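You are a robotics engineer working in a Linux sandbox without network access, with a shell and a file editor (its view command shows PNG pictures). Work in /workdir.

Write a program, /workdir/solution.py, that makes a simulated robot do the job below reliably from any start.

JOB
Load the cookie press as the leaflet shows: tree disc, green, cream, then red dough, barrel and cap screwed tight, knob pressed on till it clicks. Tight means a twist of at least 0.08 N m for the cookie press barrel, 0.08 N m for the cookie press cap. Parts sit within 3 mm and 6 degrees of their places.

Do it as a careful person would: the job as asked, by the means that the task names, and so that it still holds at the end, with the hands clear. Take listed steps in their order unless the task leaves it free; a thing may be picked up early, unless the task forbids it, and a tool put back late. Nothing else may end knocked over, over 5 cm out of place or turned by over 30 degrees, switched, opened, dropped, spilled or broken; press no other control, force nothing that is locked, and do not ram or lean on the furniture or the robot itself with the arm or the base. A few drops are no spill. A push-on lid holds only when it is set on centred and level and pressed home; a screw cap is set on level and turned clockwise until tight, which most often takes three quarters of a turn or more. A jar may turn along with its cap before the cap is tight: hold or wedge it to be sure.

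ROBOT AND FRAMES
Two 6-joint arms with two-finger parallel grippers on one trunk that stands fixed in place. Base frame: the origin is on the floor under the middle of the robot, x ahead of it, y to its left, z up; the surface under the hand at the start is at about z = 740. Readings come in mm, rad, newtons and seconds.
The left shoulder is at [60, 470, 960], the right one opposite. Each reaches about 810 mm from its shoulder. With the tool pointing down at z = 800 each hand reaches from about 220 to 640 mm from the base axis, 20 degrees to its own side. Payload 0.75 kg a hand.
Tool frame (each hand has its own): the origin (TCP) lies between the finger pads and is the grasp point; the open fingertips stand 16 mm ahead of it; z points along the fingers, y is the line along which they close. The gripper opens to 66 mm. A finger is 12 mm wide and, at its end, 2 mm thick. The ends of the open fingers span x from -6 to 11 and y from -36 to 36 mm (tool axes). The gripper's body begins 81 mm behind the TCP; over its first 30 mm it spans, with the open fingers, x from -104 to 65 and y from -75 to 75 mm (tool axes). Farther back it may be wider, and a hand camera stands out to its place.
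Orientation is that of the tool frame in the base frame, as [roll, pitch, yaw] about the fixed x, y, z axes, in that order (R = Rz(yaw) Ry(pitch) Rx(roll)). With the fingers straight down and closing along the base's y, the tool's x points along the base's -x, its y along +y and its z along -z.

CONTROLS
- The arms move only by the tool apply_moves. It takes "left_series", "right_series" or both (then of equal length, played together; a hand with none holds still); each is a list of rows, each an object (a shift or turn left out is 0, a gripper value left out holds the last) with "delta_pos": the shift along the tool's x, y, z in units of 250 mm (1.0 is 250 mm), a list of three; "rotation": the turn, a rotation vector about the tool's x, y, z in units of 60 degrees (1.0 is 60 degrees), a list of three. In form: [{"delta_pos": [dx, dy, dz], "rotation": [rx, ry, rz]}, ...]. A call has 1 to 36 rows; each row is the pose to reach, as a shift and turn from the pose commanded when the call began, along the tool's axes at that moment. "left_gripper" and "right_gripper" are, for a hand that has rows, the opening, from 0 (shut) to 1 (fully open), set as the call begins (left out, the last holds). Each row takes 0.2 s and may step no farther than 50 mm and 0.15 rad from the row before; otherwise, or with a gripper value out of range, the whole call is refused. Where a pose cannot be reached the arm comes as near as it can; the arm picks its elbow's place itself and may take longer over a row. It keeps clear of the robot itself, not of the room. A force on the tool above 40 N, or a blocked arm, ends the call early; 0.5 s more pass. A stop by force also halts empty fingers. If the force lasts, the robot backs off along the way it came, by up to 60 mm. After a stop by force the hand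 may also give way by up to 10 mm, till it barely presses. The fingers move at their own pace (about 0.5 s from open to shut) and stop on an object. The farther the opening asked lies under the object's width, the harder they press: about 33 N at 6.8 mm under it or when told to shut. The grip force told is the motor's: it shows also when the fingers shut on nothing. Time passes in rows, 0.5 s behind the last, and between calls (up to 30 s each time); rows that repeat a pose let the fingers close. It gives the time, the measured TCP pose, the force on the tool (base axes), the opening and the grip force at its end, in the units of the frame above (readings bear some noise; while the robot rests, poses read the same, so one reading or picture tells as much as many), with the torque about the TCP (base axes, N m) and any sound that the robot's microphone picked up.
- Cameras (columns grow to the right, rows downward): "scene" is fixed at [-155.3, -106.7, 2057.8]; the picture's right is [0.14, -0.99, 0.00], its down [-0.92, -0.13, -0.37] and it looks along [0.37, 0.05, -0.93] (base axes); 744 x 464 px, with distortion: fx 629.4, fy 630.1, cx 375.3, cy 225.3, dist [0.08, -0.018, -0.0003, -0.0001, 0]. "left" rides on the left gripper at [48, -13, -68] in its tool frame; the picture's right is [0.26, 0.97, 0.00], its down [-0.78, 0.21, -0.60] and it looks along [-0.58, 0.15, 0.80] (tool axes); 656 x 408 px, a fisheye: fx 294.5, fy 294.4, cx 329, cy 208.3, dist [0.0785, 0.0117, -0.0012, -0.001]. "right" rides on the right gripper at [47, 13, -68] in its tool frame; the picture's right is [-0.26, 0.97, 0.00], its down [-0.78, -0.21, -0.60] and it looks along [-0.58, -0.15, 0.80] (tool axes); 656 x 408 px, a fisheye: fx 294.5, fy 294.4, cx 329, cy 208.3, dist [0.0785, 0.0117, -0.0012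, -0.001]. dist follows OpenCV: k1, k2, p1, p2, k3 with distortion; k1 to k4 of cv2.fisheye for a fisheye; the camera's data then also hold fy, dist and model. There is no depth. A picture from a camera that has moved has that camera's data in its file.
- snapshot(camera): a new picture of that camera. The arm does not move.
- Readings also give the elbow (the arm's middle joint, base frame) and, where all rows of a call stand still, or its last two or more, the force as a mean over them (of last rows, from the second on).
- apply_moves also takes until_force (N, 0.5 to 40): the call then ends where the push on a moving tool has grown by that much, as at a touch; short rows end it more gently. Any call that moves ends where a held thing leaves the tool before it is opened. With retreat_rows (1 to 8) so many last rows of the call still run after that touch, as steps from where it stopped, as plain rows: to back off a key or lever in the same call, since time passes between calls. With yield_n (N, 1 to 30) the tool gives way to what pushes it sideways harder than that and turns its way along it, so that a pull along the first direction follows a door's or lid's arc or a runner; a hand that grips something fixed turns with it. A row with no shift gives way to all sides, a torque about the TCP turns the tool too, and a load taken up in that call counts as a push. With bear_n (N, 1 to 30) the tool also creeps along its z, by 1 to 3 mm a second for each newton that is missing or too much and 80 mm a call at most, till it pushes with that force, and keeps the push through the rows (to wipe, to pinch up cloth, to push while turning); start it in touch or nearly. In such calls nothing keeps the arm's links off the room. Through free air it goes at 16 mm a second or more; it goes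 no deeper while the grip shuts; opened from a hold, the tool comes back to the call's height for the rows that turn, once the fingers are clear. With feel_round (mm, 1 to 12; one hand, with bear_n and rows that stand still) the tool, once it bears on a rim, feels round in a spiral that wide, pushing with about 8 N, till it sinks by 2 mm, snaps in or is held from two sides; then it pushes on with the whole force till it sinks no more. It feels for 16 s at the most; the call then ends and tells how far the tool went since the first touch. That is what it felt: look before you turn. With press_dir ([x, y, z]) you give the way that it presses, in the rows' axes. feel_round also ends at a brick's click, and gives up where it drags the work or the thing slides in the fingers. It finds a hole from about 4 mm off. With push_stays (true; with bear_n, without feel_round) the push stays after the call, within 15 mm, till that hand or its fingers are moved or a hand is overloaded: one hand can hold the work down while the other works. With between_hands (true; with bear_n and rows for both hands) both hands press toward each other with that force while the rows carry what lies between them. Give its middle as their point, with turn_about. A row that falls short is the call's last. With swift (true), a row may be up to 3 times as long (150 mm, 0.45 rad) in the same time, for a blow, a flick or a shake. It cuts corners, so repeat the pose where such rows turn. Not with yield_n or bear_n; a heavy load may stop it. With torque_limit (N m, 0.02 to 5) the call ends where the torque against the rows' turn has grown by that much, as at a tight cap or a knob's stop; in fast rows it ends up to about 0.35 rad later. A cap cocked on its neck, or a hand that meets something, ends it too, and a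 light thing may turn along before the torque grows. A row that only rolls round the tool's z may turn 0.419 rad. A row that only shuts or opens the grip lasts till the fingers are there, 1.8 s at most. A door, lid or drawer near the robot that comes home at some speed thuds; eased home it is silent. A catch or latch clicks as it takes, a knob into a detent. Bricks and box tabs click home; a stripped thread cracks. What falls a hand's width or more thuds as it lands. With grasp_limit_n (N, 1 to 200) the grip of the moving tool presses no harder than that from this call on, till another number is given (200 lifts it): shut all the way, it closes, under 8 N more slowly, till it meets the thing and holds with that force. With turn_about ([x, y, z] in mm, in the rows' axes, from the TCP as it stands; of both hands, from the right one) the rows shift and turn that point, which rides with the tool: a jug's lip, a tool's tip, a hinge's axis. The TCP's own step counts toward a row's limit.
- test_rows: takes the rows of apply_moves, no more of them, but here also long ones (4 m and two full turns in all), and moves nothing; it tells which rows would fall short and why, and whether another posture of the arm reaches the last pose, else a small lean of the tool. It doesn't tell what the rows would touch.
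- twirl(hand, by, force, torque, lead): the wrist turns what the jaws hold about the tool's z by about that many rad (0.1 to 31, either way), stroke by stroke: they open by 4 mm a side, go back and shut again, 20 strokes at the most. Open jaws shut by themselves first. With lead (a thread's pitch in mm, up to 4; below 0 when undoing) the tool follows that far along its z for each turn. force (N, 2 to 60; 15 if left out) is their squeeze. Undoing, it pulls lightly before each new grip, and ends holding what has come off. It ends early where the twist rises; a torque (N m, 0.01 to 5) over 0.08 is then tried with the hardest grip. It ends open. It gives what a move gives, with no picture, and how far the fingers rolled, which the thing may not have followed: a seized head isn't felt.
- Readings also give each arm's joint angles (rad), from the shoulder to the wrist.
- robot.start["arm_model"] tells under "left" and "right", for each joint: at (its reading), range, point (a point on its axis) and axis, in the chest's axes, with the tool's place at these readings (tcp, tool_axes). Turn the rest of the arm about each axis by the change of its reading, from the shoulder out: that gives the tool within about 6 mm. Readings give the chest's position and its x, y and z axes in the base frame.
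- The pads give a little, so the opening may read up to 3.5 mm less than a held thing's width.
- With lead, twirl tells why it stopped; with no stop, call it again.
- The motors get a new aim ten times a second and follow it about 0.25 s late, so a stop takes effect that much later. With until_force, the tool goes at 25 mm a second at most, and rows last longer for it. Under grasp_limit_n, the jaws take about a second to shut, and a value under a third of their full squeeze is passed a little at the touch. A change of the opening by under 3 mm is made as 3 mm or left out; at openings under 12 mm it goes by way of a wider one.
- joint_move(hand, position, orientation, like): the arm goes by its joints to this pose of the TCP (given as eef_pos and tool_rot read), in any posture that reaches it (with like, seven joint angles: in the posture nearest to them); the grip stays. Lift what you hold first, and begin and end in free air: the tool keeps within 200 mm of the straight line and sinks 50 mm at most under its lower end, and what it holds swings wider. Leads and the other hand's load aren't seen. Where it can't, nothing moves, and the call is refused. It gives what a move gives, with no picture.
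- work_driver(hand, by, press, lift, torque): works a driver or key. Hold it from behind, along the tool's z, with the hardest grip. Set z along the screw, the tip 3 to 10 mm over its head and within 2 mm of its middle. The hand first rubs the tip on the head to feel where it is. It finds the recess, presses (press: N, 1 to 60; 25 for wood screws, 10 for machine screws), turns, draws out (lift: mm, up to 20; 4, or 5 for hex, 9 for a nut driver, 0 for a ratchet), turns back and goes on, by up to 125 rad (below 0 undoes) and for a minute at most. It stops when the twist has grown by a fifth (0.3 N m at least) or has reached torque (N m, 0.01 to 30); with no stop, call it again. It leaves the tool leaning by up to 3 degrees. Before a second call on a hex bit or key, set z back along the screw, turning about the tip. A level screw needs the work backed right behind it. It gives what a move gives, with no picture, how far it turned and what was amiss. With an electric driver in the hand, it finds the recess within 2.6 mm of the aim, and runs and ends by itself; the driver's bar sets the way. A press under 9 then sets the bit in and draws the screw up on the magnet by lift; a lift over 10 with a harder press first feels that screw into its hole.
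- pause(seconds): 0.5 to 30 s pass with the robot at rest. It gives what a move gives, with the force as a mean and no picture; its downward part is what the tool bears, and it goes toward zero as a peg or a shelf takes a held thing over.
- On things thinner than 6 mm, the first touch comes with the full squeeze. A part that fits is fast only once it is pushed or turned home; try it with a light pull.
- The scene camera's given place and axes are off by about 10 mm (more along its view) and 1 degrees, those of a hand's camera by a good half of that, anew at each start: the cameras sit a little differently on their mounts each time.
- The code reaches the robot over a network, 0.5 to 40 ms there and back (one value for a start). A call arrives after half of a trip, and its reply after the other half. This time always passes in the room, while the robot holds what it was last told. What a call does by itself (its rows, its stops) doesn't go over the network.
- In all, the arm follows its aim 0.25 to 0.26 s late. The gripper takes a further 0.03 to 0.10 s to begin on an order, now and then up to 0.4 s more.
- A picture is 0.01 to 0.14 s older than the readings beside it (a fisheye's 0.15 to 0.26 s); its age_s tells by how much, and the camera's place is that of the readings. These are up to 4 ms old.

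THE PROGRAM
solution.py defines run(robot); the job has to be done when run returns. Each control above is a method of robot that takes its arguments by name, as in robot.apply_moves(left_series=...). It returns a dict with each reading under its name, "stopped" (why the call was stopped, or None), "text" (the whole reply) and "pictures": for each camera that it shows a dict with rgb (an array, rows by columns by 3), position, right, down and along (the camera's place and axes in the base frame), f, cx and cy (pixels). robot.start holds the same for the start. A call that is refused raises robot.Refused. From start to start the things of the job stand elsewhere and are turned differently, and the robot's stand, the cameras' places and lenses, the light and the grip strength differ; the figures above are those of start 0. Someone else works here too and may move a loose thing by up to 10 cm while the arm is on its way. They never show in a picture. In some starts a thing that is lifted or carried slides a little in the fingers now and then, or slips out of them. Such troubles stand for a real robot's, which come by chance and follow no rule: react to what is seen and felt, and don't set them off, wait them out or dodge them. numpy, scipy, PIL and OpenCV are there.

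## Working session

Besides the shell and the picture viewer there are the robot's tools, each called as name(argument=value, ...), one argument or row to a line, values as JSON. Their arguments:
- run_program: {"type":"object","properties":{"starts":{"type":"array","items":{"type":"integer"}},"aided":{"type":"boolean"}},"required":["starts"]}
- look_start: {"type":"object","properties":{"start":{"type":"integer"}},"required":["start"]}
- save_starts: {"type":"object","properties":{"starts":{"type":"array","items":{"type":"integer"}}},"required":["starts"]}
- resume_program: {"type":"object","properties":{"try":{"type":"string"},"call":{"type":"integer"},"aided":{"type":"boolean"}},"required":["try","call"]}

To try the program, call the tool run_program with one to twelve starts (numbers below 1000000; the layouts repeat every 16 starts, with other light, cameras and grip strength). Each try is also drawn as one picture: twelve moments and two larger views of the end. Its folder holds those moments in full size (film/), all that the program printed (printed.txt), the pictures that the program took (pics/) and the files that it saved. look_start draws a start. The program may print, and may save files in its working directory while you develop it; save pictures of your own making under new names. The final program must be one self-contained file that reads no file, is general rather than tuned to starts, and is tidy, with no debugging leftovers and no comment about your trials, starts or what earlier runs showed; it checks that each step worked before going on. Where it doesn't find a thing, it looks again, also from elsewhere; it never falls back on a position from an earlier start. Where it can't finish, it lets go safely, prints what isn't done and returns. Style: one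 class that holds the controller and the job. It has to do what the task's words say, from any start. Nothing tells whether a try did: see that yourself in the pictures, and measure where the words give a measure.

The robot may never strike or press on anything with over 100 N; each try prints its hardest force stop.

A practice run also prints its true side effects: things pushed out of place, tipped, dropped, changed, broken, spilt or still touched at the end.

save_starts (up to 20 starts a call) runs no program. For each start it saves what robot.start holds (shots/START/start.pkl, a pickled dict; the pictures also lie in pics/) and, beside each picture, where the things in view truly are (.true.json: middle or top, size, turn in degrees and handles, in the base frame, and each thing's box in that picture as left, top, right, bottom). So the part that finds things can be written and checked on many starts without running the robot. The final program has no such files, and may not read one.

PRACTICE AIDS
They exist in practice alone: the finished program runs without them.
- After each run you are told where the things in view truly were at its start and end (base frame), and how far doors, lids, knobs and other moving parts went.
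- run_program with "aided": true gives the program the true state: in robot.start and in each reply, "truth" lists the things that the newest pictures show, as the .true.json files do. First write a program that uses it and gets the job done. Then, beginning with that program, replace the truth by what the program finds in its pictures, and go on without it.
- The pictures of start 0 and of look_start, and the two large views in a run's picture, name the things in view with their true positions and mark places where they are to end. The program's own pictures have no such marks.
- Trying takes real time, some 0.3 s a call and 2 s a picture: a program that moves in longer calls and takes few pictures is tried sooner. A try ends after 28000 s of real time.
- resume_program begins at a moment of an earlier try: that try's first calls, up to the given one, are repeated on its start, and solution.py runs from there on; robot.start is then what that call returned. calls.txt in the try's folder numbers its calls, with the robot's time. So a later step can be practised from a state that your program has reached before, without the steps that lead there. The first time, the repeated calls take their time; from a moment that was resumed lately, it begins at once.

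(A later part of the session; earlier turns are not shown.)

```bash
cd /workdir && cat src/70_handle.py src/50_plan.py
```

```text
    # ------------------------------------------------------------ picking and placing

    def holds(self, arm):
        """Whether the fingers stand as wide as the part that they should hold."""
        kind = arm.held.body.shape.kind
        return not arm.held.dropped and -(7.5 if kind == "dough" else 4.5) < arm.width - GRIPS[kind][0] < 2.5

    def check_grip(self, arm):
        if not self.holds(arm):
            raise Trouble("the %s is not in the hand" % arm.held.name)

    def gauge(self, arm, views):
        """Measures how the held part sits between the fingers, in which it may have slid or swung."""
        self.check_grip(arm)
        views, pads, found = [in_tool_axes(view) for view in views], np.array([3.0, 0, 8]), []
        for angle in np.arange(-4, 5) * (0.06 if arm.held.body.shape.height > 60 else 0.1):
            swung = placed(arm.held.body, pads - turn(1, angle) @ pads, turn(1, angle))
            body = search_body(swung, views, lattice(np.eye(3), (6, 0, 9), 0.6))
            found.append((body.support - 0.12 * abs(angle), body))
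        body = max(found, key=lambda pair: pair[0])[1]
        arm.held.body = fit_body(body, views, (3, 0.3, 3, 0.006, 0.06, 0.003), reaches=(5, 4, 3, 2))

    def pick(self, name, hop):
        """Looks at a part twice on the way in, takes it and lifts it."""
        arm, axes, self.parts[name] = hop.arm, hop.axes, hop.body
        meant, opening = grasped(hop.body.shape, hop.grasp), GRIPS[hop.body.shape.kind][2]
        p, axes = tool_for(meant, hop.body, axes)
        far = [q for q in (solve(arm, p - axes[:, 2] * back, axes) for back in (95, 80, 65, 50)) if q[2] > 0.5]
        self.travel(arm, far[0] if far else np.full(6, np.nan), opening)
        p, axes = tool_for(meant, self.refit(name, [self.watch(arm)]), axes)
        self.ease(arm, p - axes[:, 2] * 36, axes)
        self.close_on(arm, name, self.refit(name, [self.watch(arm)], 4.0), hop.grasp, axes)
        del self.parts[name]
        self.lift(arm, 30)

    def close_on(self, arm, name, body, grasp, axes):
        p, axes = tool_for(grasped(body.shape, grasp), body, axes)
        self.ease(arm, p - UP * 2.5 * (name == "disc"), axes, unit(UP - axes[:, 2]) * 14, learn=0)
        self.grip(arm, 0, GRIPS[body.shape.kind][1])
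        self.play(arm, [None] * 2)
        body = seen_from(body, *tool_pose(arm))
        body.axis, body.base[1] = unit(body.axis * [1, 0, 1]), 0
        arm.held = Record(name=name, body=body, grasp=grasp, dropped=False)
        self.check_grip(arm)

    def let_go(self, arm):
        """Opens the fingers and notes where the part was left."""
        held, arm.held = arm.held, None
        if held.name not in self.fitted:
            self.parts[held.name] = come_to_rest(placed(held.body, *tool_pose(arm)))
        self.grip(arm, GRIPS[held.body.shape.kind][2])

    def put(self, arm, hop):
        """Sets the held part down on the board."""
        p, axes = tool_for(arm.held.body, hop.place, hop.place_axes)
        self.travel(arm, solve(arm, p + UP * 35, axes), rest=0)
        self.ease(arm, p + UP * 20, axes)
        self.gauge(arm, [self.watch(arm)])
        p, axes = tool_for(arm.held.body, hop.place, axes)
        self.ease(arm, p - UP * 1.5, axes, learn=0)
        self.yield_to_work(arm)
        self.let_go(arm)
        self.back_off(arm, 50)

    def plan(self, name, either_end=False, **goal):
        holder = next((arm for arm in self.arms if arm.held and arm.held.name == name), None)
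        body = placed(holder.held.body, *tool_pose(holder)) if holder else self.parts[name]
        bodies = [body, flipped(body)] if either_end and not holder else [body]
        balls = balls_of(self.others(name) + self.pedestals * (name != "disc"))
        if name == "foot" and not holder:
            balls = np.vstack([balls, balls_of([body])[body.shape.balls[:, 0] > MOUTH]])
        hop = plan_hop(self.arms, bodies, balls, self.board, held=(holder, holder.held.grasp) if holder else None, **goal)
        if hop is None:
            raise Blocked(name)
        return hop

    def fetch(self, name, arm, either_end=False):
        """Gets a part into an arm's fitting grasp, setting it down on the way as often as needed."""
        for _ in range(6):
            hop = self.plan(name, either_end, fitter=arm)
            if not hop.arm.held:
                self.pick(name, hop)
            if hop.place is None:
                return
            self.put(hop.arm, hop)
        raise Trouble("the %s can't be brought to hand" % name)

    def shift(self, name, spot_cost):
        """Stands a part upright on a spot of low cost, unless it stands well already."""
        for _ in range(6):
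            body = self.parts.get(name)
            if body and body.axis[2] > 0.99 and on_board(self.board, body.base, 30) and \
                    np.isfinite(spot_cost(body.base + lattice(np.eye(3), (8, 8, 0), 8.0))).any():
                return
            hop = self.plan(name, PARTS[name][0] == "dough", spot_cost=spot_cost)
            if not hop.arm.held:
                self.pick(name, hop)
            self.put(hop.arm, hop)
            self.press_views = [] if name == "foot" else self.press_views
        raise Trouble("the %s can't be brought to its place" % name)

    def make_room(self, name):
        """Moves the nearest of the job's other parts farther from one that can't be taken."""
        spot = middle(self.parts[name])
        gaps = {other: elbow_room(body, np.zeros((1, 3)), balls_of([self.parts[name]]))[0] - 0.3 * body.shape.height
                for other, body in self.parts.items() if other in SEATS and other != name}
        other = min(gaps, key=gaps.get)
        least = norm((middle(self.parts[other]) - spot)[:2]) + 35

        def spot_cost(spots):
            away = norm((spots - spot)[:, :2])
            if other != "foot":
                cost = np.min([station_cost(arm, spots, 770, 860) for arm in self.arms], 0)
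            else:
                cost = self.station_for_loading(spots) if "barrel" in self.fitted else self.station_for_barrel(spots)
            return cost + np.where(away > least, np.maximum(200 - away, 0) * 0.005, np.inf)

        self.shift(other, spot_cost)
# ---------------------------------------------------------------- planning

# The hand as boxes in tool axes: x range, z range, how far each reaches beyond a pad, and whether it spans both sides.
HAND_BOXES = np.array([(-3, 10, 5, 16, 5, 0), (-11, 15, -15, 5, 13, 0), (-20, 21, -40, -15, 24, 0), (-45, 28, -75, -40, 32, 1),
                       (-108, 69, -111, -76, 46, 2), (-119, 60, -220, -100, 46, 2), (36, 78, -97, -57, 0, 2)], float)
# The hand as the spheres that the robot keeps from itself: x, y, z, radius, and the share of the opening that adds to y.
HAND_BALLS = np.array([(3, -3.5, 3, 21, 0.5), (0, 2.5, -40, 35, 0.5), (-98, 10, -105, 19, 0), (0, 62, -93, 30, 0),
                       (54, 0, -79, 15, 0), (-5, 0, -178, 48, 0)])
# Grasps: the height on the part's axis, the tool's lean from that axis, and where that point lies in the tool's x and z.
# The first grasp of each kind is the one with which the part is fitted to the press.
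LEANS = np.radians(np.arange(-170, 181, 10))
GRASPS = {
    "foot": [(20, lean, 3, 9) for lean in LEANS],
    "disc": [(1.5, 0, 3.5, 15.5)] + [(1.5, lean, 4, 16.5) for lean in LEANS[15:20]],
    "barrel": [(121, 0, 1, 0)] + [(62.5 + 30 * np.cos(lean), lean, 3, z) for lean in LEANS for z in (10, 3)],
    "dough": [(22, 0, 2, 10)] + [(14, lean, 3, 8) for lean in LEANS],
    "plunger": [(88, 0, 2, 4)] + [(45, lean, 3, 8) for lean in LEANS],
    "cap": [(10, 0, 1, 10)] + [(10, lean, 4, 11) for lean in LEANS],
    "knob": [(21, 0, 2, 8)] + [(21, lean, 3, 8) for lean in LEANS],
    "press": [(112, lean, 3, 3) for lean in LEANS],
}
# The width at which each kind is held, the squeeze, and the opening with which the hand comes and goes.
GRIPS = {"foot": (54.8, 20, 66), "disc": (45.6, 10, 66), "barrel": (45.4, 200, 66), "dough": (36.8, 5, 62),
         "plunger": (11.4, 200, 44), "cap": (54.0, 200, 66), "knob": (39.4, 200, 64), "press": (45.4, 200, 66)}


def balls_of(bodies):
    """Spheres (x, y, z, radius) that cover the bodies."""
    return np.array([[*on_axis(body, z), r + body.doubt] for body in bodies for z, r in body.shape.balls]).reshape(-1, 4)


def from_trunk(points):
    """Distance of points from the robot's own platform and from the columns of its shoulders."""
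    x, y, z = np.moveaxis(points, -1, 0)
    return np.minimum(np.hypot(np.maximum(x - 172, 0), np.maximum(z - 830, 0)), np.hypot(x - 50, abs(y) - 470) - 85)


def headroom(board, points):
    """Distance of points from the board, the table, the leaflet behind them and the robot."""
    x, z = points[..., 0], points[..., 2]
    leaflet = np.maximum(0.81 * (board[0] + 190 - x) + 0.58 * (z - TABLE_Z), z - 1015)
    return np.minimum(z - np.where(on_board(board, points, -4), BOARD_Z, TABLE_Z), np.minimum(from_trunk(points) - 3, leaflet))


def clearance(p, axes, width, balls, board):
    """Least distance of the hand from the spheres and from the room, for each of many poses."""
    x0, x1, z0, z1, beyond, solid = HAND_BOXES.T
    y0, y1 = np.where(solid > 0, 0, width / 2), np.where(solid > 1, 33, width / 2) + beyond
    corners = [(x, y + width / 2, z) for hull in FINGER_HULLS for x, y, z in hull]
    corners += [(x, y1[i], z) for i in (4, 5, 6) for x in (x0[i], x1[i]) for z in (z0[i], z1[i])]
    corners = np.unique(np.vstack([corners, np.array(corners) * [1, -1, 1]]), axis=0)
    gap = headroom(board, p[:, None] + corners @ np.swapaxes(axes, 1, 2)).min(1)
    for side in (-1, 1):
        centres = (HAND_BALLS[:, :3] + np.outer(HAND_BALLS[:, 4], [0, width, 0])) * [1, side, 1]
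        gap = np.minimum(gap, (from_trunk(p[:, None] + centres @ np.swapaxes(axes, 1, 2)) - HAND_BALLS[:, 3]).min(1) - 6)
    x, y, z = np.moveaxis((balls[:, :3] - p[:, None]) @ axes, -1, 0)
    for box in zip(x0, x1, y0, y1, z0, z1):
        outside = sum((v - v.clip(box[2 * i], box[2 * i + 1])) ** 2 for i, v in enumerate((x, abs(y), z)))
        gap = np.minimum(gap, (np.sqrt(outside) - balls[:, 3]).min(1, initial=np.inf) - 3)
    return gap


def posture_cost(arm, p, axes, spare=0.0):
    """Zero for easy postures, rising near the joints' limits, infinite beyond them."""
    q = inverse(arm.hand, p - arm.model[9:12], axes) - arm.model[:6]
    low = np.maximum(JOINT_LOW, [-9, -9, 0.55, -9, 0.15, -9])
    room = np.nan_to_num(np.minimum(q - low, JOINT_HIGH - q).min(-1), nan=-1) - spare
    return np.where(room > 0, np.maximum(0.3 - room, 0), np.inf)


def pose_cost(arm, p, axes, width, balls, board, spare=0.0):
    """How awkward each tool pose is: for the joints, also when raised, by its tilt, for earlier stops and for lack of room."""
    p, axes = np.broadcast_arrays(p[..., None], axes)
    p, cost = p[..., 0], np.where(axes[..., 2, 2] < -0.15, 0.3 * (1 + axes[..., 2, 2]) + abs(axes[..., 2, 1]), np.inf)
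    for lift in (0, 55):
        able = np.isfinite(cost)
        cost[able] += posture_cost(arm, p[able] + UP * lift, axes[able], spare)
    for spot, stopped in arm.stops:
        cost += 0.6 * ((norm(p - spot) < 50) & ((axes * stopped).sum((-1, -2)) > 2.75))
    able = np.isfinite(cost)
    gap = clearance(p[able], axes[able], width, balls, board) - 20 * spare
    cost[able] += np.where(gap > 0, np.maximum(6 - gap, 0) * 0.04, np.inf)
    return cost


def grasp_poses(body, grasps, turns):
    """Tool poses for each grasp and each turn about the body's axis; at turn 0 the fingers close level."""
    height, lean, x, z = np.array(grasps, float).T
    own = level_axes(body) @ turn(1, np.arccos(np.clip(body.axis[2], -1, 1)))
    axes = own @ turn(2, np.array(turns)) @ turn(1, np.pi - lean)[:, None]
    pads = axes[..., 0] * x[:, None, None] + axes[..., 2] * z[:, None, None]
    return on_axis(body, height[:, None, None]) - pads, axes


def grasped(shape, grasp):
    """The body, in tool axes, as a grasp is meant to hold it."""
    height, lean, x, z = GRASPS[shape.kind][grasp]
    axis = np.array([-np.sin(lean), 0, -np.cos(lean)])
    return make_body(shape, np.array([x, 0, z]) - axis * height, axis)


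def tool_for(held, target, axes):
    """The tool pose nearest to axes that puts a body, given in tool axes, on its target pose."""
    pivot = np.cross(axes @ held.axis, target.axis)
    axes = rot(unit(pivot) * np.arctan2(norm(pivot), axes @ held.axis @ target.axis)) @ axes
    return target.base - axes @ held.base, axes


def turns_for(body, fine):
    """The turns about a body's axis from which it is worth trying to take it."""
    if abs(body.axis[2]) > 0.99:
        return np.arange(0, 2 * np.pi, np.pi / (18 if fine else 8))
    near = np.arange(-0.5, 0.51, 0.1) if fine else np.zeros(1)
    return np.r_[near, near + np.pi]


def free_spots(board, pitch):
    return lattice(turn(2, board[2]), (120, 350, 0), pitch) + np.r_[board[:2], 0]


def elbow_room(body, spots, balls):
    """The gap between the spheres and a body that is shifted to each of the spots."""
    own = balls_of([body])
    centres = own[:, :3] + spots[:, None]
    return (norm(centres[:, :, None] - balls[:, :3]) - own[:, 3, None] - balls[:, 3]).min((1, 2), initial=np.inf)


def place_costs(arms, body, spots, balls, board):
    """For a body resting on each spot: the cost of each arm's and grasp's best turn, and that turn."""
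    grasps, turns = GRASPS[body.shape.kind], turns_for(body, False)
    p, axes = grasp_poses(body, grasps, turns)
    cost = np.stack([pose_cost(arm, p + spots[:, None, None], axes, GRIPS[body.shape.kind][2], balls, board, 0.06)
                     for arm in arms], 1)
    gap = elbow_room(body, spots, balls)
    crowding = np.where(gap > 15, np.maximum(70 - gap, 0) * 0.004, np.inf)
    return cost.min(-1) + crowding[:, None, None], turns[cost.argmin(-1)]


def plan_hop(arms, bodies, balls, board, fitter=None, spot_cost=None, held=None):
    """The next pick and place on the cheapest way to a goal, over any number of regrasps by either arm.

    The goal is the fitting grasp of the arm fitter, or else to stand upright where spot_cost is low. Bodies are
    the poses in which the part may be thought to lie; held is (arm, grasp) when it is in a hand already.
    """
    shape, spots = bodies[0].shape, free_spots(board, 30.0)
    grasps, width = GRASPS[shape.kind], GRIPS[shape.kind][2]
    poses = [grasp_poses(body, grasps, turns_for(body, True)) for body in bodies]
    if held is None:
        pick = np.array([[pose_cost(arm, *pose, width, balls, board) for pose in poses] for arm in arms])
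    else:
        pick = np.full((2, 1, len(grasps), 1), np.inf)
        pick[arms.index(held[0]), 0, held[1]] = 0
    ending = np.full((2, len(grasps)), np.inf)
    if fitter is not None:
        ending[arms.index(fitter), 0] = 0
    rests, costs, turns, remaining, best = [], [], [], ending, None
    for tilt in (None, *sorted(RESTS[shape.kind], key=np.sin)):
        if tilt is not None:
            for azimuth in np.arange(0, 6.28, np.pi / 4) if np.sin(tilt) > 0.01 else [0.0]:
                body = resting(shape, np.zeros(2), BOARD_Z, tilt, azimuth)
                some = spots[::4] if tilt else spots
                cost, angle = place_costs(arms, body, some, balls, board)
                rests += [(body, spot) for spot in some]
                costs, turns = costs + list(cost), turns + list(angle)
            table, goal = np.array(costs), np.full(len(rests), np.inf)
            if spot_cost is not None:
                goal[:len(spots)] = spot_cost(spots)
            for _ in range(5):
                onward = table + np.minimum(goal, 1 + (table + remaining).min((1, 2)))[:, None, None]
                remaining = np.minimum(ending, onward.min(0))
        total = pick + remaining[:, None, :, None]
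        if total.min() < (0.8 if tilt is None else np.inf):
            best = np.unravel_index(total.argmin(), total.shape)
            break
    if best is None:
        return None
    a, b, g, t = best
    hop = Record(arm=arms[a], body=bodies[b], grasp=g, axes=poses[b][1][g, t], place=None)
    if np.isinf(ending[a, g]):
        n = onward[:, a, g].argmin()
        hop.place = placed(*rests[n], np.eye(3))
        hop.place_axes = grasp_poses(hop.place, grasps[g:g + 1], [turns[n][a, g]])[1][0, 0]
    return hop


def station_cost(arm, spots, low, high):
    """How awkward it is for an arm to work straight down over each spot, between two heights of the TCP."""
    azimuth = np.array([bearing(arm.hand, spot) for spot in spots])
    cost = sum(posture_cost(arm, spots * [1, 1, 0] + UP * z, pointing(azimuth), 0.2) for z in (low, high))
    return np.where(spots[:, 0] > 285, cost, np.inf)
```

```bash
cd /workdir && cat src/20_shapes.py src/30_camera.py
```

```text
# ---------------------------------------------------------------- shapes

# Cross-sections as (radius, height, whether that corner shows as a line inside the silhouette).
PROFILES = {
    "foot": [(17.3, 0, 0), (34.2, 0, 0), (34.2, 3, 1), (27.4, 10, 0), (27.4, 28, 1), (23.9, 28, 1),
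             (23.9, 10.8, 0), (17.3, 10.8, 0)],
    "disc": [(0, 0, 0), (22.8, 0, 0), (22.8, 3, 0), (0, 3, 0)],
    "barrel": [(20, 0, 0), (22.7, 0, 1), (22.7, 125, 1), (20, 125, 0)],
    "dough": [(0, 0, 0), (16.9, 0, 0), (18.4, 1.5, 0), (18.4, 26.5, 0), (16.9, 28, 0), (0, 28, 0)],
    "plunger": [(0, 0, 0), (19.2, 0, 0), (19.2, 11.7, 1), (5.7, 11.7, 1), (5.7, 98, 0), (4.5, 100, 0),
                (0, 100, 0)],
    "cap": [(23.5, 0, 0), (27, 0, 0), (27, 17, 1), (11, 17, 1), (11, 26, 1), (6.35, 26, 1),
            (6.35, 15, 0), (23.5, 15, 0)],
    "knob": [(0, 0, 0), (14.4, 0, 0), (14.4, 12.5, 0), (17, 13, 0), (19.7, 17, 0), (19.7, 25, 0),
             (18.3, 28, 0), (15, 29, 0), (0, 29, 0)],
}
GRID = 6  # cells per mm of a shape's cross-section


def make_shape(kind, layers, loose=()):
    """Samples the rims and flanks of a stack of parts, given as (kind, height of its underside).

    Loose parts hide things and take up room, but their own edges are not looked for.
    """
    profiles = [np.array(PROFILES[part], float) + [0, z, 0] for part, z in (*layers, *loose)]
    reach, height = np.vstack(profiles)[:, :2].max(0)
    solid = np.zeros((int(height * GRID) + 13, int(reach * GRID) + 13), np.uint8)
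    for (part, _), p in zip((*layers, *loose), profiles):
        if part != "barrel":
            corners = np.c_[np.where(p[:, 0] == 0, -2, p[:, 0]), p[:, 1] + 1] * GRID
            cv2.fillPoly(solid, [np.round(corners).astype(np.int32)], 1)
    rims, flanks = [], []
    for (part, _), p in zip(layers, profiles):
        along = np.roll(p, -1, 0)[:, :2] - p[:, :2]
        normals = unit(np.c_[along[:, 1], -along[:, 0]])
        for i, (r, z, line) in enumerate(p):
            angles = np.linspace(0, 2 * np.pi, int(r * 3), endpoint=False)
            rims += [(r, z, a, *normals[i - 1], *normals[i], line, part == "barrel") for a in angles]
            count = int(norm(along[i]) / 2)
            if normals[i, 0] > 0.05 and count > 1:
                flanks += [(*(p[i, :2] + along[i] * t), *normals[i]) for t in (np.arange(count) + 0.5) / count]
    skin = np.vstack([np.linspace(p, np.roll(p, -1, 0), 25)[..., :2].reshape(-1, 2) for p in profiles])
    bounds = np.linspace(0, height, int(height / 32) + 2)
    balls = [((low + high) / 2, norm(skin[(skin[:, 1] >= low) & (skin[:, 1] <= high)] - [0, (low + high) / 2]).max())
             for low, high in zip(bounds, bounds[1:])]
    return Record(kind=kind, rims=np.array(rims), flanks=np.array(flanks).reshape(-1, 4), skin=skin, balls=np.array(balls),
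                  radius=reach, height=height, solid=cv2.erode(solid, np.ones((3, 3), np.uint8)) > 0)


SHAPES = {kind: make_shape(kind, [(kind, 0)]) for kind in PROFILES}


def make_body(shape, base, axis=UP):
    """A shape in a pose; doubt is how far from there it may have got."""
    return Record(shape=shape, base=np.array(base, float), axis=np.array(axis, float), doubt=0.0)


def on_axis(body, height):
    return body.base + body.axis * height


def middle(body):
    return on_axis(body, body.shape.height / 2)


def ring(body, height, size):
    """Points on a circle round the body's axis."""
    return on_axis(body, height) + turn(2, np.arange(16) * np.pi / 8)[:, :, 0] @ frame(body.axis).T * size


def flipped(body):
    return make_body(body.shape, on_axis(body, body.shape.height), -body.axis)


def placed(body, p, axes):
    """A body that is given in the axes of a frame, in the frame's own surroundings."""
    return make_body(body.shape, p + axes @ body.base, axes @ body.axis)


def seen_from(body, p, axes):
    return placed(body, -p @ axes, axes.T)


def hides(body, points, eye):
    """Which of the points lie behind the body's opaque material, seen from eye."""
    shape, rays = body.shape, unit(eye - points)
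    size = np.hypot(shape.radius, shape.height / 2)
    nearest = ((middle(body) - points) * rays).sum(1)
    near = norm(points + rays * np.maximum(nearest, 0)[:, None] - middle(body)) < size
    steps = np.maximum(nearest[near, None] + np.arange(-size, size, 1.0), 0.7)
    local = (points[near, None] + rays[near, None] * steps[..., None] - body.base) @ frame(body.axis)
    rows = np.clip(((local[..., 2] + 1) * GRID + 0.5).astype(int), 0, shape.solid.shape[0] - 1)
    columns = np.minimum((norm(local[..., :2]) * GRID + 0.5).astype(int), shape.solid.shape[1] - 1)
    near[near] = shape.solid[rows, columns].any(1)
    return near


def outline(body, eye, others=()):
    """Points and tangents of the body's silhouette and sharp rims that can be seen from eye."""
    axes = frame(body.axis)
    e = (eye - body.base) @ axes
    out, azimuth = max(norm(e[:2]), 1e-6), np.arctan2(e[1], e[0])
    r, z, a, r0, z0, r1, z1, line, clear = body.shape.rims.T
    before, after = (nr * (out * np.cos(a - azimuth) - r) + nz * (e[2] - z) > 0 for nr, nz in ((r0, z0), (r1, z1)))
    keep = np.where(clear > 0, line > 0, (before != after) | (before & (line > 0)))
    r, z, a = r[keep], z[keep], a[keep]
    points, tangents = [np.c_[r * np.cos(a), r * np.sin(a), z]], [np.c_[-np.sin(a), np.cos(a), 0 * a]]
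    r, z, nr, nz = body.shape.flanks.T
    c = (r - nz * (e[2] - z) / nr) / out
    r, z, nr, nz, c = (v[abs(c) < 1] for v in (r, z, nr, nz, c))
    for a in (azimuth + np.arccos(c), azimuth - np.arccos(c)):
        points.append(np.c_[r * np.cos(a), r * np.sin(a), z])
        tangents.append(np.c_[-nz * np.cos(a), -nz * np.sin(a), nr])
    points, tangents = np.vstack(points) @ axes.T + body.base, np.vstack(tangents) @ axes.T
    for screen in (body, *others):
        seen = ~hides(screen, points, eye)
        points, tangents = points[seen], tangents[seen]
    return points, tangents


def board_outline(board, eye):
    """Points of the board's silhouette, with tangents that have the board on their left."""
    axes, points, tangents = turn(2, board[2]), [], []
    for i, sign in itertools.product((0, 1), (-1, 1)):
        out = axes[:, i] * sign
        edge = np.r_[board[:2], 0] + out * BOARD_HALF[i]
        edge[2] = TABLE_Z if (eye - edge) @ out > 0 else BOARD_Z
        spots = np.arange(12 - BOARD_HALF[1 - i], BOARD_HALF[1 - i] - 11, 6.0)
        points.append(edge + spots[:, None] * np.cross(UP, out))
        tangents.append(np.tile(np.cross(UP, out), (len(spots), 1)))
    return np.vstack(points), np.vstack(tangents)


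# One finger in tool axes, y counted from its pad: three sharp edges, and two hulls that cover it.
FINGER_EDGES = [((18.5, 21.3, -31), (8.9, 2.03, 15.5), 0.2, 0.95, 16), ((8.9, 0.05, 15.5), (-0.74, 0, 15.3), 0.2, 0.8, 5),
                ((-0.74, 0, 15.3), (-17.45, 4.55, -31), 0.05, 0.9, 16)]
FINGER_WAIST = [(20, 23, -36), (20, 0, -36), (-19, 4.5, -36), (-19, 23, -36)]
FINGER_HULLS = [FINGER_WAIST + [(8.9, 2, 15.5), (8.9, 0, 15.5), (-0.8, 0, 15.5), (-0.8, 2, 15.5)],
                FINGER_WAIST + [(x, y, z) for x, z in ((28, -42), (28, -64), (-45, -64)) for y in (0, 32)]]


def finger_outline(width):
    """Points and tangents of both fingers' sharp edges, in tool axes."""
    points, tangents = [], []
    for (a, b, first, last, count), sign in itertools.product(FINGER_EDGES, (-1, 1)):
        a, b = ((np.array(v) + [0, width / 2, 0]) * [1, sign, 1] for v in (a, b))
        points.append(a + (b - a) * np.linspace(first, last, count)[:, None])
        tangents.append(np.tile(unit(b - a), (count, 1)))
    return np.vstack(points), np.vstack(tangents)

# ---------------------------------------------------------------- pictures


def camera_pose(arm, q):
    p, axes = tool_pose(arm, q)
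    return p + axes @ (arm.mount[0] + arm.model[12:15]), axes @ rot(arm.model[15:18]) @ arm.mount[1]


def make_view(arm, picture):
    image = cv2.GaussianBlur(np.asarray(picture["rgb"], np.float32), (0, 0), 0.7)
    view = Record(arm=arm, q=arm.q, width=arm.width, image=image, edges=None, k=np.array(picture["dist"]),
                  f=np.array([picture["f"], picture["fy"]]), c=np.array([picture["cx"], picture["cy"]]))
    place_camera(view)
    mask_fingers(view)
    return view


def place_camera(view):
    view.eye, view.axes = camera_pose(view.arm, view.q)


def in_tool_axes(view):
    """The same view, with the camera's place given in the axes of its own tool."""
    p, axes = tool_pose(view.arm, view.q)
    return Record(**{**vars(view), "eye": (view.eye - p) @ axes, "axes": axes.T @ view.axes})


def project(view, points):
    """Pixels of points in the base frame, through the fisheye lens."""
    local = (points - view.eye) @ view.axes
    r = norm(local[..., :2]) + 1e-9
    angle = np.minimum(np.arctan2(r, local[..., 2]), 1.6)
    s, k = angle ** 2, view.k
    return local[..., :2] * (angle * (1 + s * (k[0] + s * (k[1] + s * (k[2] + s * k[3])))) / r)[..., None] * view.f + view.c


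def mask_fingers(view, bodies=()):
    """Marks the pixels that show the room: not the fingers, the lens's dark rim, or the given bodies."""
    free = np.zeros(view.image.shape[:2], np.uint8)
    cv2.circle(free, tuple(int(v) for v in view.c), 335, 1, -1)
    p, axes = tool_pose(view.arm, view.q)
    covers = [outline(body, view.eye)[0] for body in bodies]
    for hull, sign in itertools.product(FINGER_HULLS, (-1, 1)):
        corners = (np.array(hull) + [0, view.width / 2, 0]) * [1, sign, 1]
        points = corners[:, None, None] + (corners[None] - corners[:, None])[:, :, None] * np.linspace(0, 0.5, 4)[:, None]
        covers.append(points.reshape(-1, 3) @ axes.T + p)
    for points in covers:
        cv2.fillConvexPoly(free, cv2.convexHull(project(view, points).astype(np.int32)), 0)
    view.free = cv2.erode(free, np.ones((7, 7), np.uint8), borderValue=0)


def sample(image, pixels):
    flat = pixels.reshape(-1, 2).astype(np.float32)
    padded = np.vstack([flat, np.zeros((-len(flat) % 256 + 256, 2), np.float32)]).reshape(-1, 256, 2)
    values = cv2.remap(image, padded, None, cv2.INTER_LINEAR)
    return values.reshape(-1, *image.shape[2:])[:len(flat)].reshape(pixels.shape[:-1] + image.shape[2:])


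def across(view, points, tangents):
    """Pixels of outline points, and the direction across the outline there."""
    pixels = project(view, points)
    along = unit(project(view, points + tangents * 0.1) - pixels)
    return pixels, np.stack([-along[..., 1], along[..., 0]], -1)


def find_edges(view, points, tangents, reach, board=False, masked=True):
    """Looks across an outline for the nearest clear edge; for the board, for the end of the blue."""
    pixels, normals = across(view, points, tangents)
    height, width = view.free.shape
    seen = sample(view.free, pixels) > 0 if masked else (abs(pixels - view.c) < [width / 2 - 12, height / 2 - 12]).all(1)
    points, pixels, normals = points[seen], pixels[seen], normals[seen]
    steps = np.arange(-reach - 1.5, reach + 1.6, 0.5)
    lines = pixels[:, None] + steps[:, None] * normals[:, None]
    colours = sample(view.image, lines)
    change = (colours[:, 4:] - colours[:, :-4]) / 2
    if board:
        slope = np.maximum(change[..., 0] - change[..., 2], 0) * (sample(view.free, lines[:, 2:-2]) > 0)
    else:
        slope = norm(change)
    peak = (slope[:, 1:-1] >= slope[:, :-2]) & (slope[:, 1:-1] >= slope[:, 2:])
    merit = peak * slope[:, 1:-1] ** (2 if board else 0.5) * np.exp(-0.5 * (steps[3:-3] / (0.6 * reach)) ** 2)
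    best = merit.argmax(1)
    a, b, c = (slope[np.arange(len(best)), best + i] for i in range(3))
    strength = np.where(merit.max(1, initial=0) > 0, b, 0)
    slopes = np.stack([((project(view, points + step) - pixels) * normals).sum(1) for step in np.eye(3) * 0.01], 1) * 100
    return Record(points=points, slopes=slopes, weight=strength ** 2 / (strength ** 2 + (100 if board else 16)),
                  offset=steps[best + 3] + 0.25 * (a - c) / np.minimum(a - 2 * b + c, -1e-6))


def edge_support(view, points, tangents, shifts, masked=True):
    """For each shift of an outline: the summed evidence of edges along it, and how many points are in view."""
    if view.edges is None:
        gx, gy = (cv2.Sobel(view.image, cv2.CV_32F, *order) / 8 for order in ((1, 0), (0, 1)))
        view.edges = cv2.GaussianBlur(np.stack([(gx * gx - gy * gy).sum(2), 2 * (gx * gy).sum(2)], -1), (0, 0), 0.8)
    normals = across(view, points, tangents)[1]
    pixels = project(view, points + shifts[:, None])
    doubled = np.c_[normals[:, 0] ** 2 - normals[:, 1] ** 2, 2 * normals[:, 0] * normals[:, 1]]
    energy = (sample(view.edges, pixels) * doubled).sum(2)
    size = np.sqrt(abs(energy))
    seen = sample(view.free, pixels) > 0 if masked else np.ones(energy.shape, bool)
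    return (np.where(energy > 0, 1, -0.5) * size / (size + 6) * seen).sum(1), seen.sum(1)


def lattice(axes, reach, step):
    """Shifts along the given axes, up to reach either way."""
    ranges = [np.arange(-int(r / step), int(r / step) + 1) * step for r in reach]
    return np.array(list(itertools.product(*ranges)), float) @ axes.T


def robust_step(rows, offsets, weights, scale, stiffness, drift):
    """Least-squares step that plays down outliers; a prior of that stiffness pulls the drift back."""
    step = np.zeros(rows.shape[1])
    for width in (3 * scale, 1.5 * scale, scale, scale):
        w = weights / (1 + ((offsets - rows @ step) / width) ** 2) / scale ** 2
        step = np.linalg.solve(rows.T @ (rows * w[:, None]) + np.diag(stiffness), rows.T @ (w * offsets) - stiffness * drift)
    return step


def fit_body(body, views, spread, axes=np.eye(3), others=(), reaches=(5, 3, 2, 2)):
    """Moves a body onto its edges. The spread of three shifts and three turns along axes says how freely."""
    body, drift, stiffness = make_body(body.shape, body.base, body.axis), np.zeros(6), 1 / np.array(spread, float) ** 2
    for reach in reaches:
        centre = middle(body)
        found = [find_edges(view, *outline(body, view.eye, others), reach) for view in views]
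        rows = np.vstack([np.hstack([f.slopes @ axes, np.cross(f.points - centre, f.slopes) @ axes]) for f in found])
        offsets, weights = np.concatenate([f.offset for f in found]), np.concatenate([f.weight for f in found])
        step = robust_step(rows, offsets, weights * 0.3, 0.3 * reach, stiffness, drift)
        drift += step
        body.axis = rot(axes @ step[3:]) @ body.axis
        body.base = centre + axes @ step[:3] - body.axis * body.shape.height / 2
    body.match = (weights * np.exp(-0.5 * ((offsets - rows @ step) / 0.7) ** 2)).sum() / (len(offsets) + 10)
    return body


def search_body(body, views, shifts, others=()):
    """The shifted copy of a body whose outline has the best support."""
    outlines, merit = [[v[::2] for v in outline(body, view.eye, others)] for view in views], []
    for some in np.array_split(shifts, len(shifts) // 2000 + 1):
        support, count = np.sum([edge_support(view, *points, some) for view, points in zip(views, outlines)], 0)
        merit = np.r_[merit, support / (count + 20)]
    best = make_body(body.shape, body.base + shifts[merit.argmax()], body.axis)
    best.support = merit.max()
    return best


# ---------------------------------------------------------------- calibration

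# Expected size of the errors: joint offsets, sag, shift of the shoulder, shift and turn of the camera.
MODEL_SPREAD = np.array([0.04, 0.04, 0.04, 0.07, 0.05, 0.07] + [0.015] * 3 + [3.0] * 3 + [5.0] * 3 + [0.015] * 3)


def blueness(image):
    return (image[..., 2] - image[..., 0]) / (image[..., 2] + image[..., 0] + 100)


def find_board(views):
    """Rough place of the board as (x, y, yaw): where its rectangle covers the most blue."""
    grid = np.stack(np.meshgrid(np.arange(0, 1000, 10.0), np.arange(-800, 800, 10.0), BOARD_Z, indexing="ij"), -1)[:, :, 0]
    votes = np.zeros(grid.shape[:2], np.float32)
    for view in views:
        pixels = project(view, grid)
        votes += np.where(blueness(sample(view.image, pixels)) > 0.06, 1, -1) * sample(view.free, pixels)
    cover = cv2.blur(np.sign(votes), (81, 33), borderType=cv2.BORDER_CONSTANT)
    return np.r_[grid[np.unravel_index(cover.argmax(), cover.shape)][:2], 0.0]


def finger_edges(view):
    p, axes = tool_pose(view.arm, view.q)
    points, tangents = finger_outline(view.width)
    return points @ axes.T + p, tangents @ axes.T


def find_mount(arm, views):
    """Shifts the camera on its mount until the fingers' edges fall where the pictures show them."""
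    shifts = lattice(np.eye(3), (11, 11, 15), 1.0)
    support = sum(edge_support(view, *finger_edges(view), shifts @ tool_pose(arm, view.q)[1].T, masked=False)[0]
                  for view in views)
    arm.model[12:15] -= shifts[support.argmax()]
    for view in views:
        place_camera(view)
        mask_fingers(view)


def camera_slopes(view):
    """Shift and turn of the camera for each entry of its arm's model."""
    rows = []
    for step in np.eye(len(MODEL_SPREAD)) * 1e-6:
        eye, axes = camera_pose(Record(hand=view.arm.hand, mount=view.arm.mount, model=view.arm.model + step), view.q)
        rows.append(np.r_[eye - view.eye, unrot(axes @ view.axes.T)] * 1e6)
    return np.array(rows).T


def calibrate(arms, views, board, landmarks, reaches):
    """Adjusts both arms' models, the board and the upright landmarks to the edges in all views."""
    size = len(MODEL_SPREAD)
    spread = np.r_[MODEL_SPREAD, MODEL_SPREAD, 100, 100, 0.1, np.tile([20, 20, 0.3], len(landmarks))]
    for reach in reaches:
        blocks = []
        for view in views:
            first, slopes = size * arms.index(view.arm), camera_slopes(view)
            near = min(reach, 4)
            features = [("fingers", find_edges(view, *finger_edges(view), near, masked=False)),
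                        ("board", find_edges(view, *board_outline(board, view.eye), reach, board=True))]
            features += [(i, find_edges(view, *outline(body, view.eye), near)) for i, body in enumerate(landmarks)]
            for owner, f in features:
                rows = np.zeros((len(f.offset), len(spread)))
                rows[:, first:first + size] = -np.hstack([f.slopes, np.cross(f.points - view.eye, f.slopes)]) @ slopes
                if owner == "fingers":
                    rows[:, first:first + 12] = 0
                elif owner == "board":
                    rows[:, 2 * size:2 * size + 2] = f.slopes[:, :2]
                    rows[:, 2 * size + 2] = np.cross(f.points - np.r_[board[:2], 0], f.slopes)[:, 2]
                else:
                    rows[:, 2 * size + 3 + 3 * owner:2 * size + 6 + 3 * owner] = f.slopes
                scale = 0.25 * (reach if owner == "board" else near)
                blocks.append((rows / scale, f.offset / scale, f.weight * 0.2))
        drift = np.r_[arms[0].model, arms[1].model, np.zeros(len(spread) - 2 * size)]
        step = robust_step(*(np.concatenate(v) for v in zip(*blocks)), 1.0, 1 / spread ** 2, drift)
        for i, arm in enumerate(arms):
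            arm.model += step[i * size:(i + 1) * size]
        board += step[2 * size:2 * size + 3]
        for body, shift in zip(landmarks, step[2 * size + 3:].reshape(-1, 3)):
            body.base[:2] += shift[:2]
        for view in views:
            place_camera(view)
    for view in views:
        mask_fingers(view)
```

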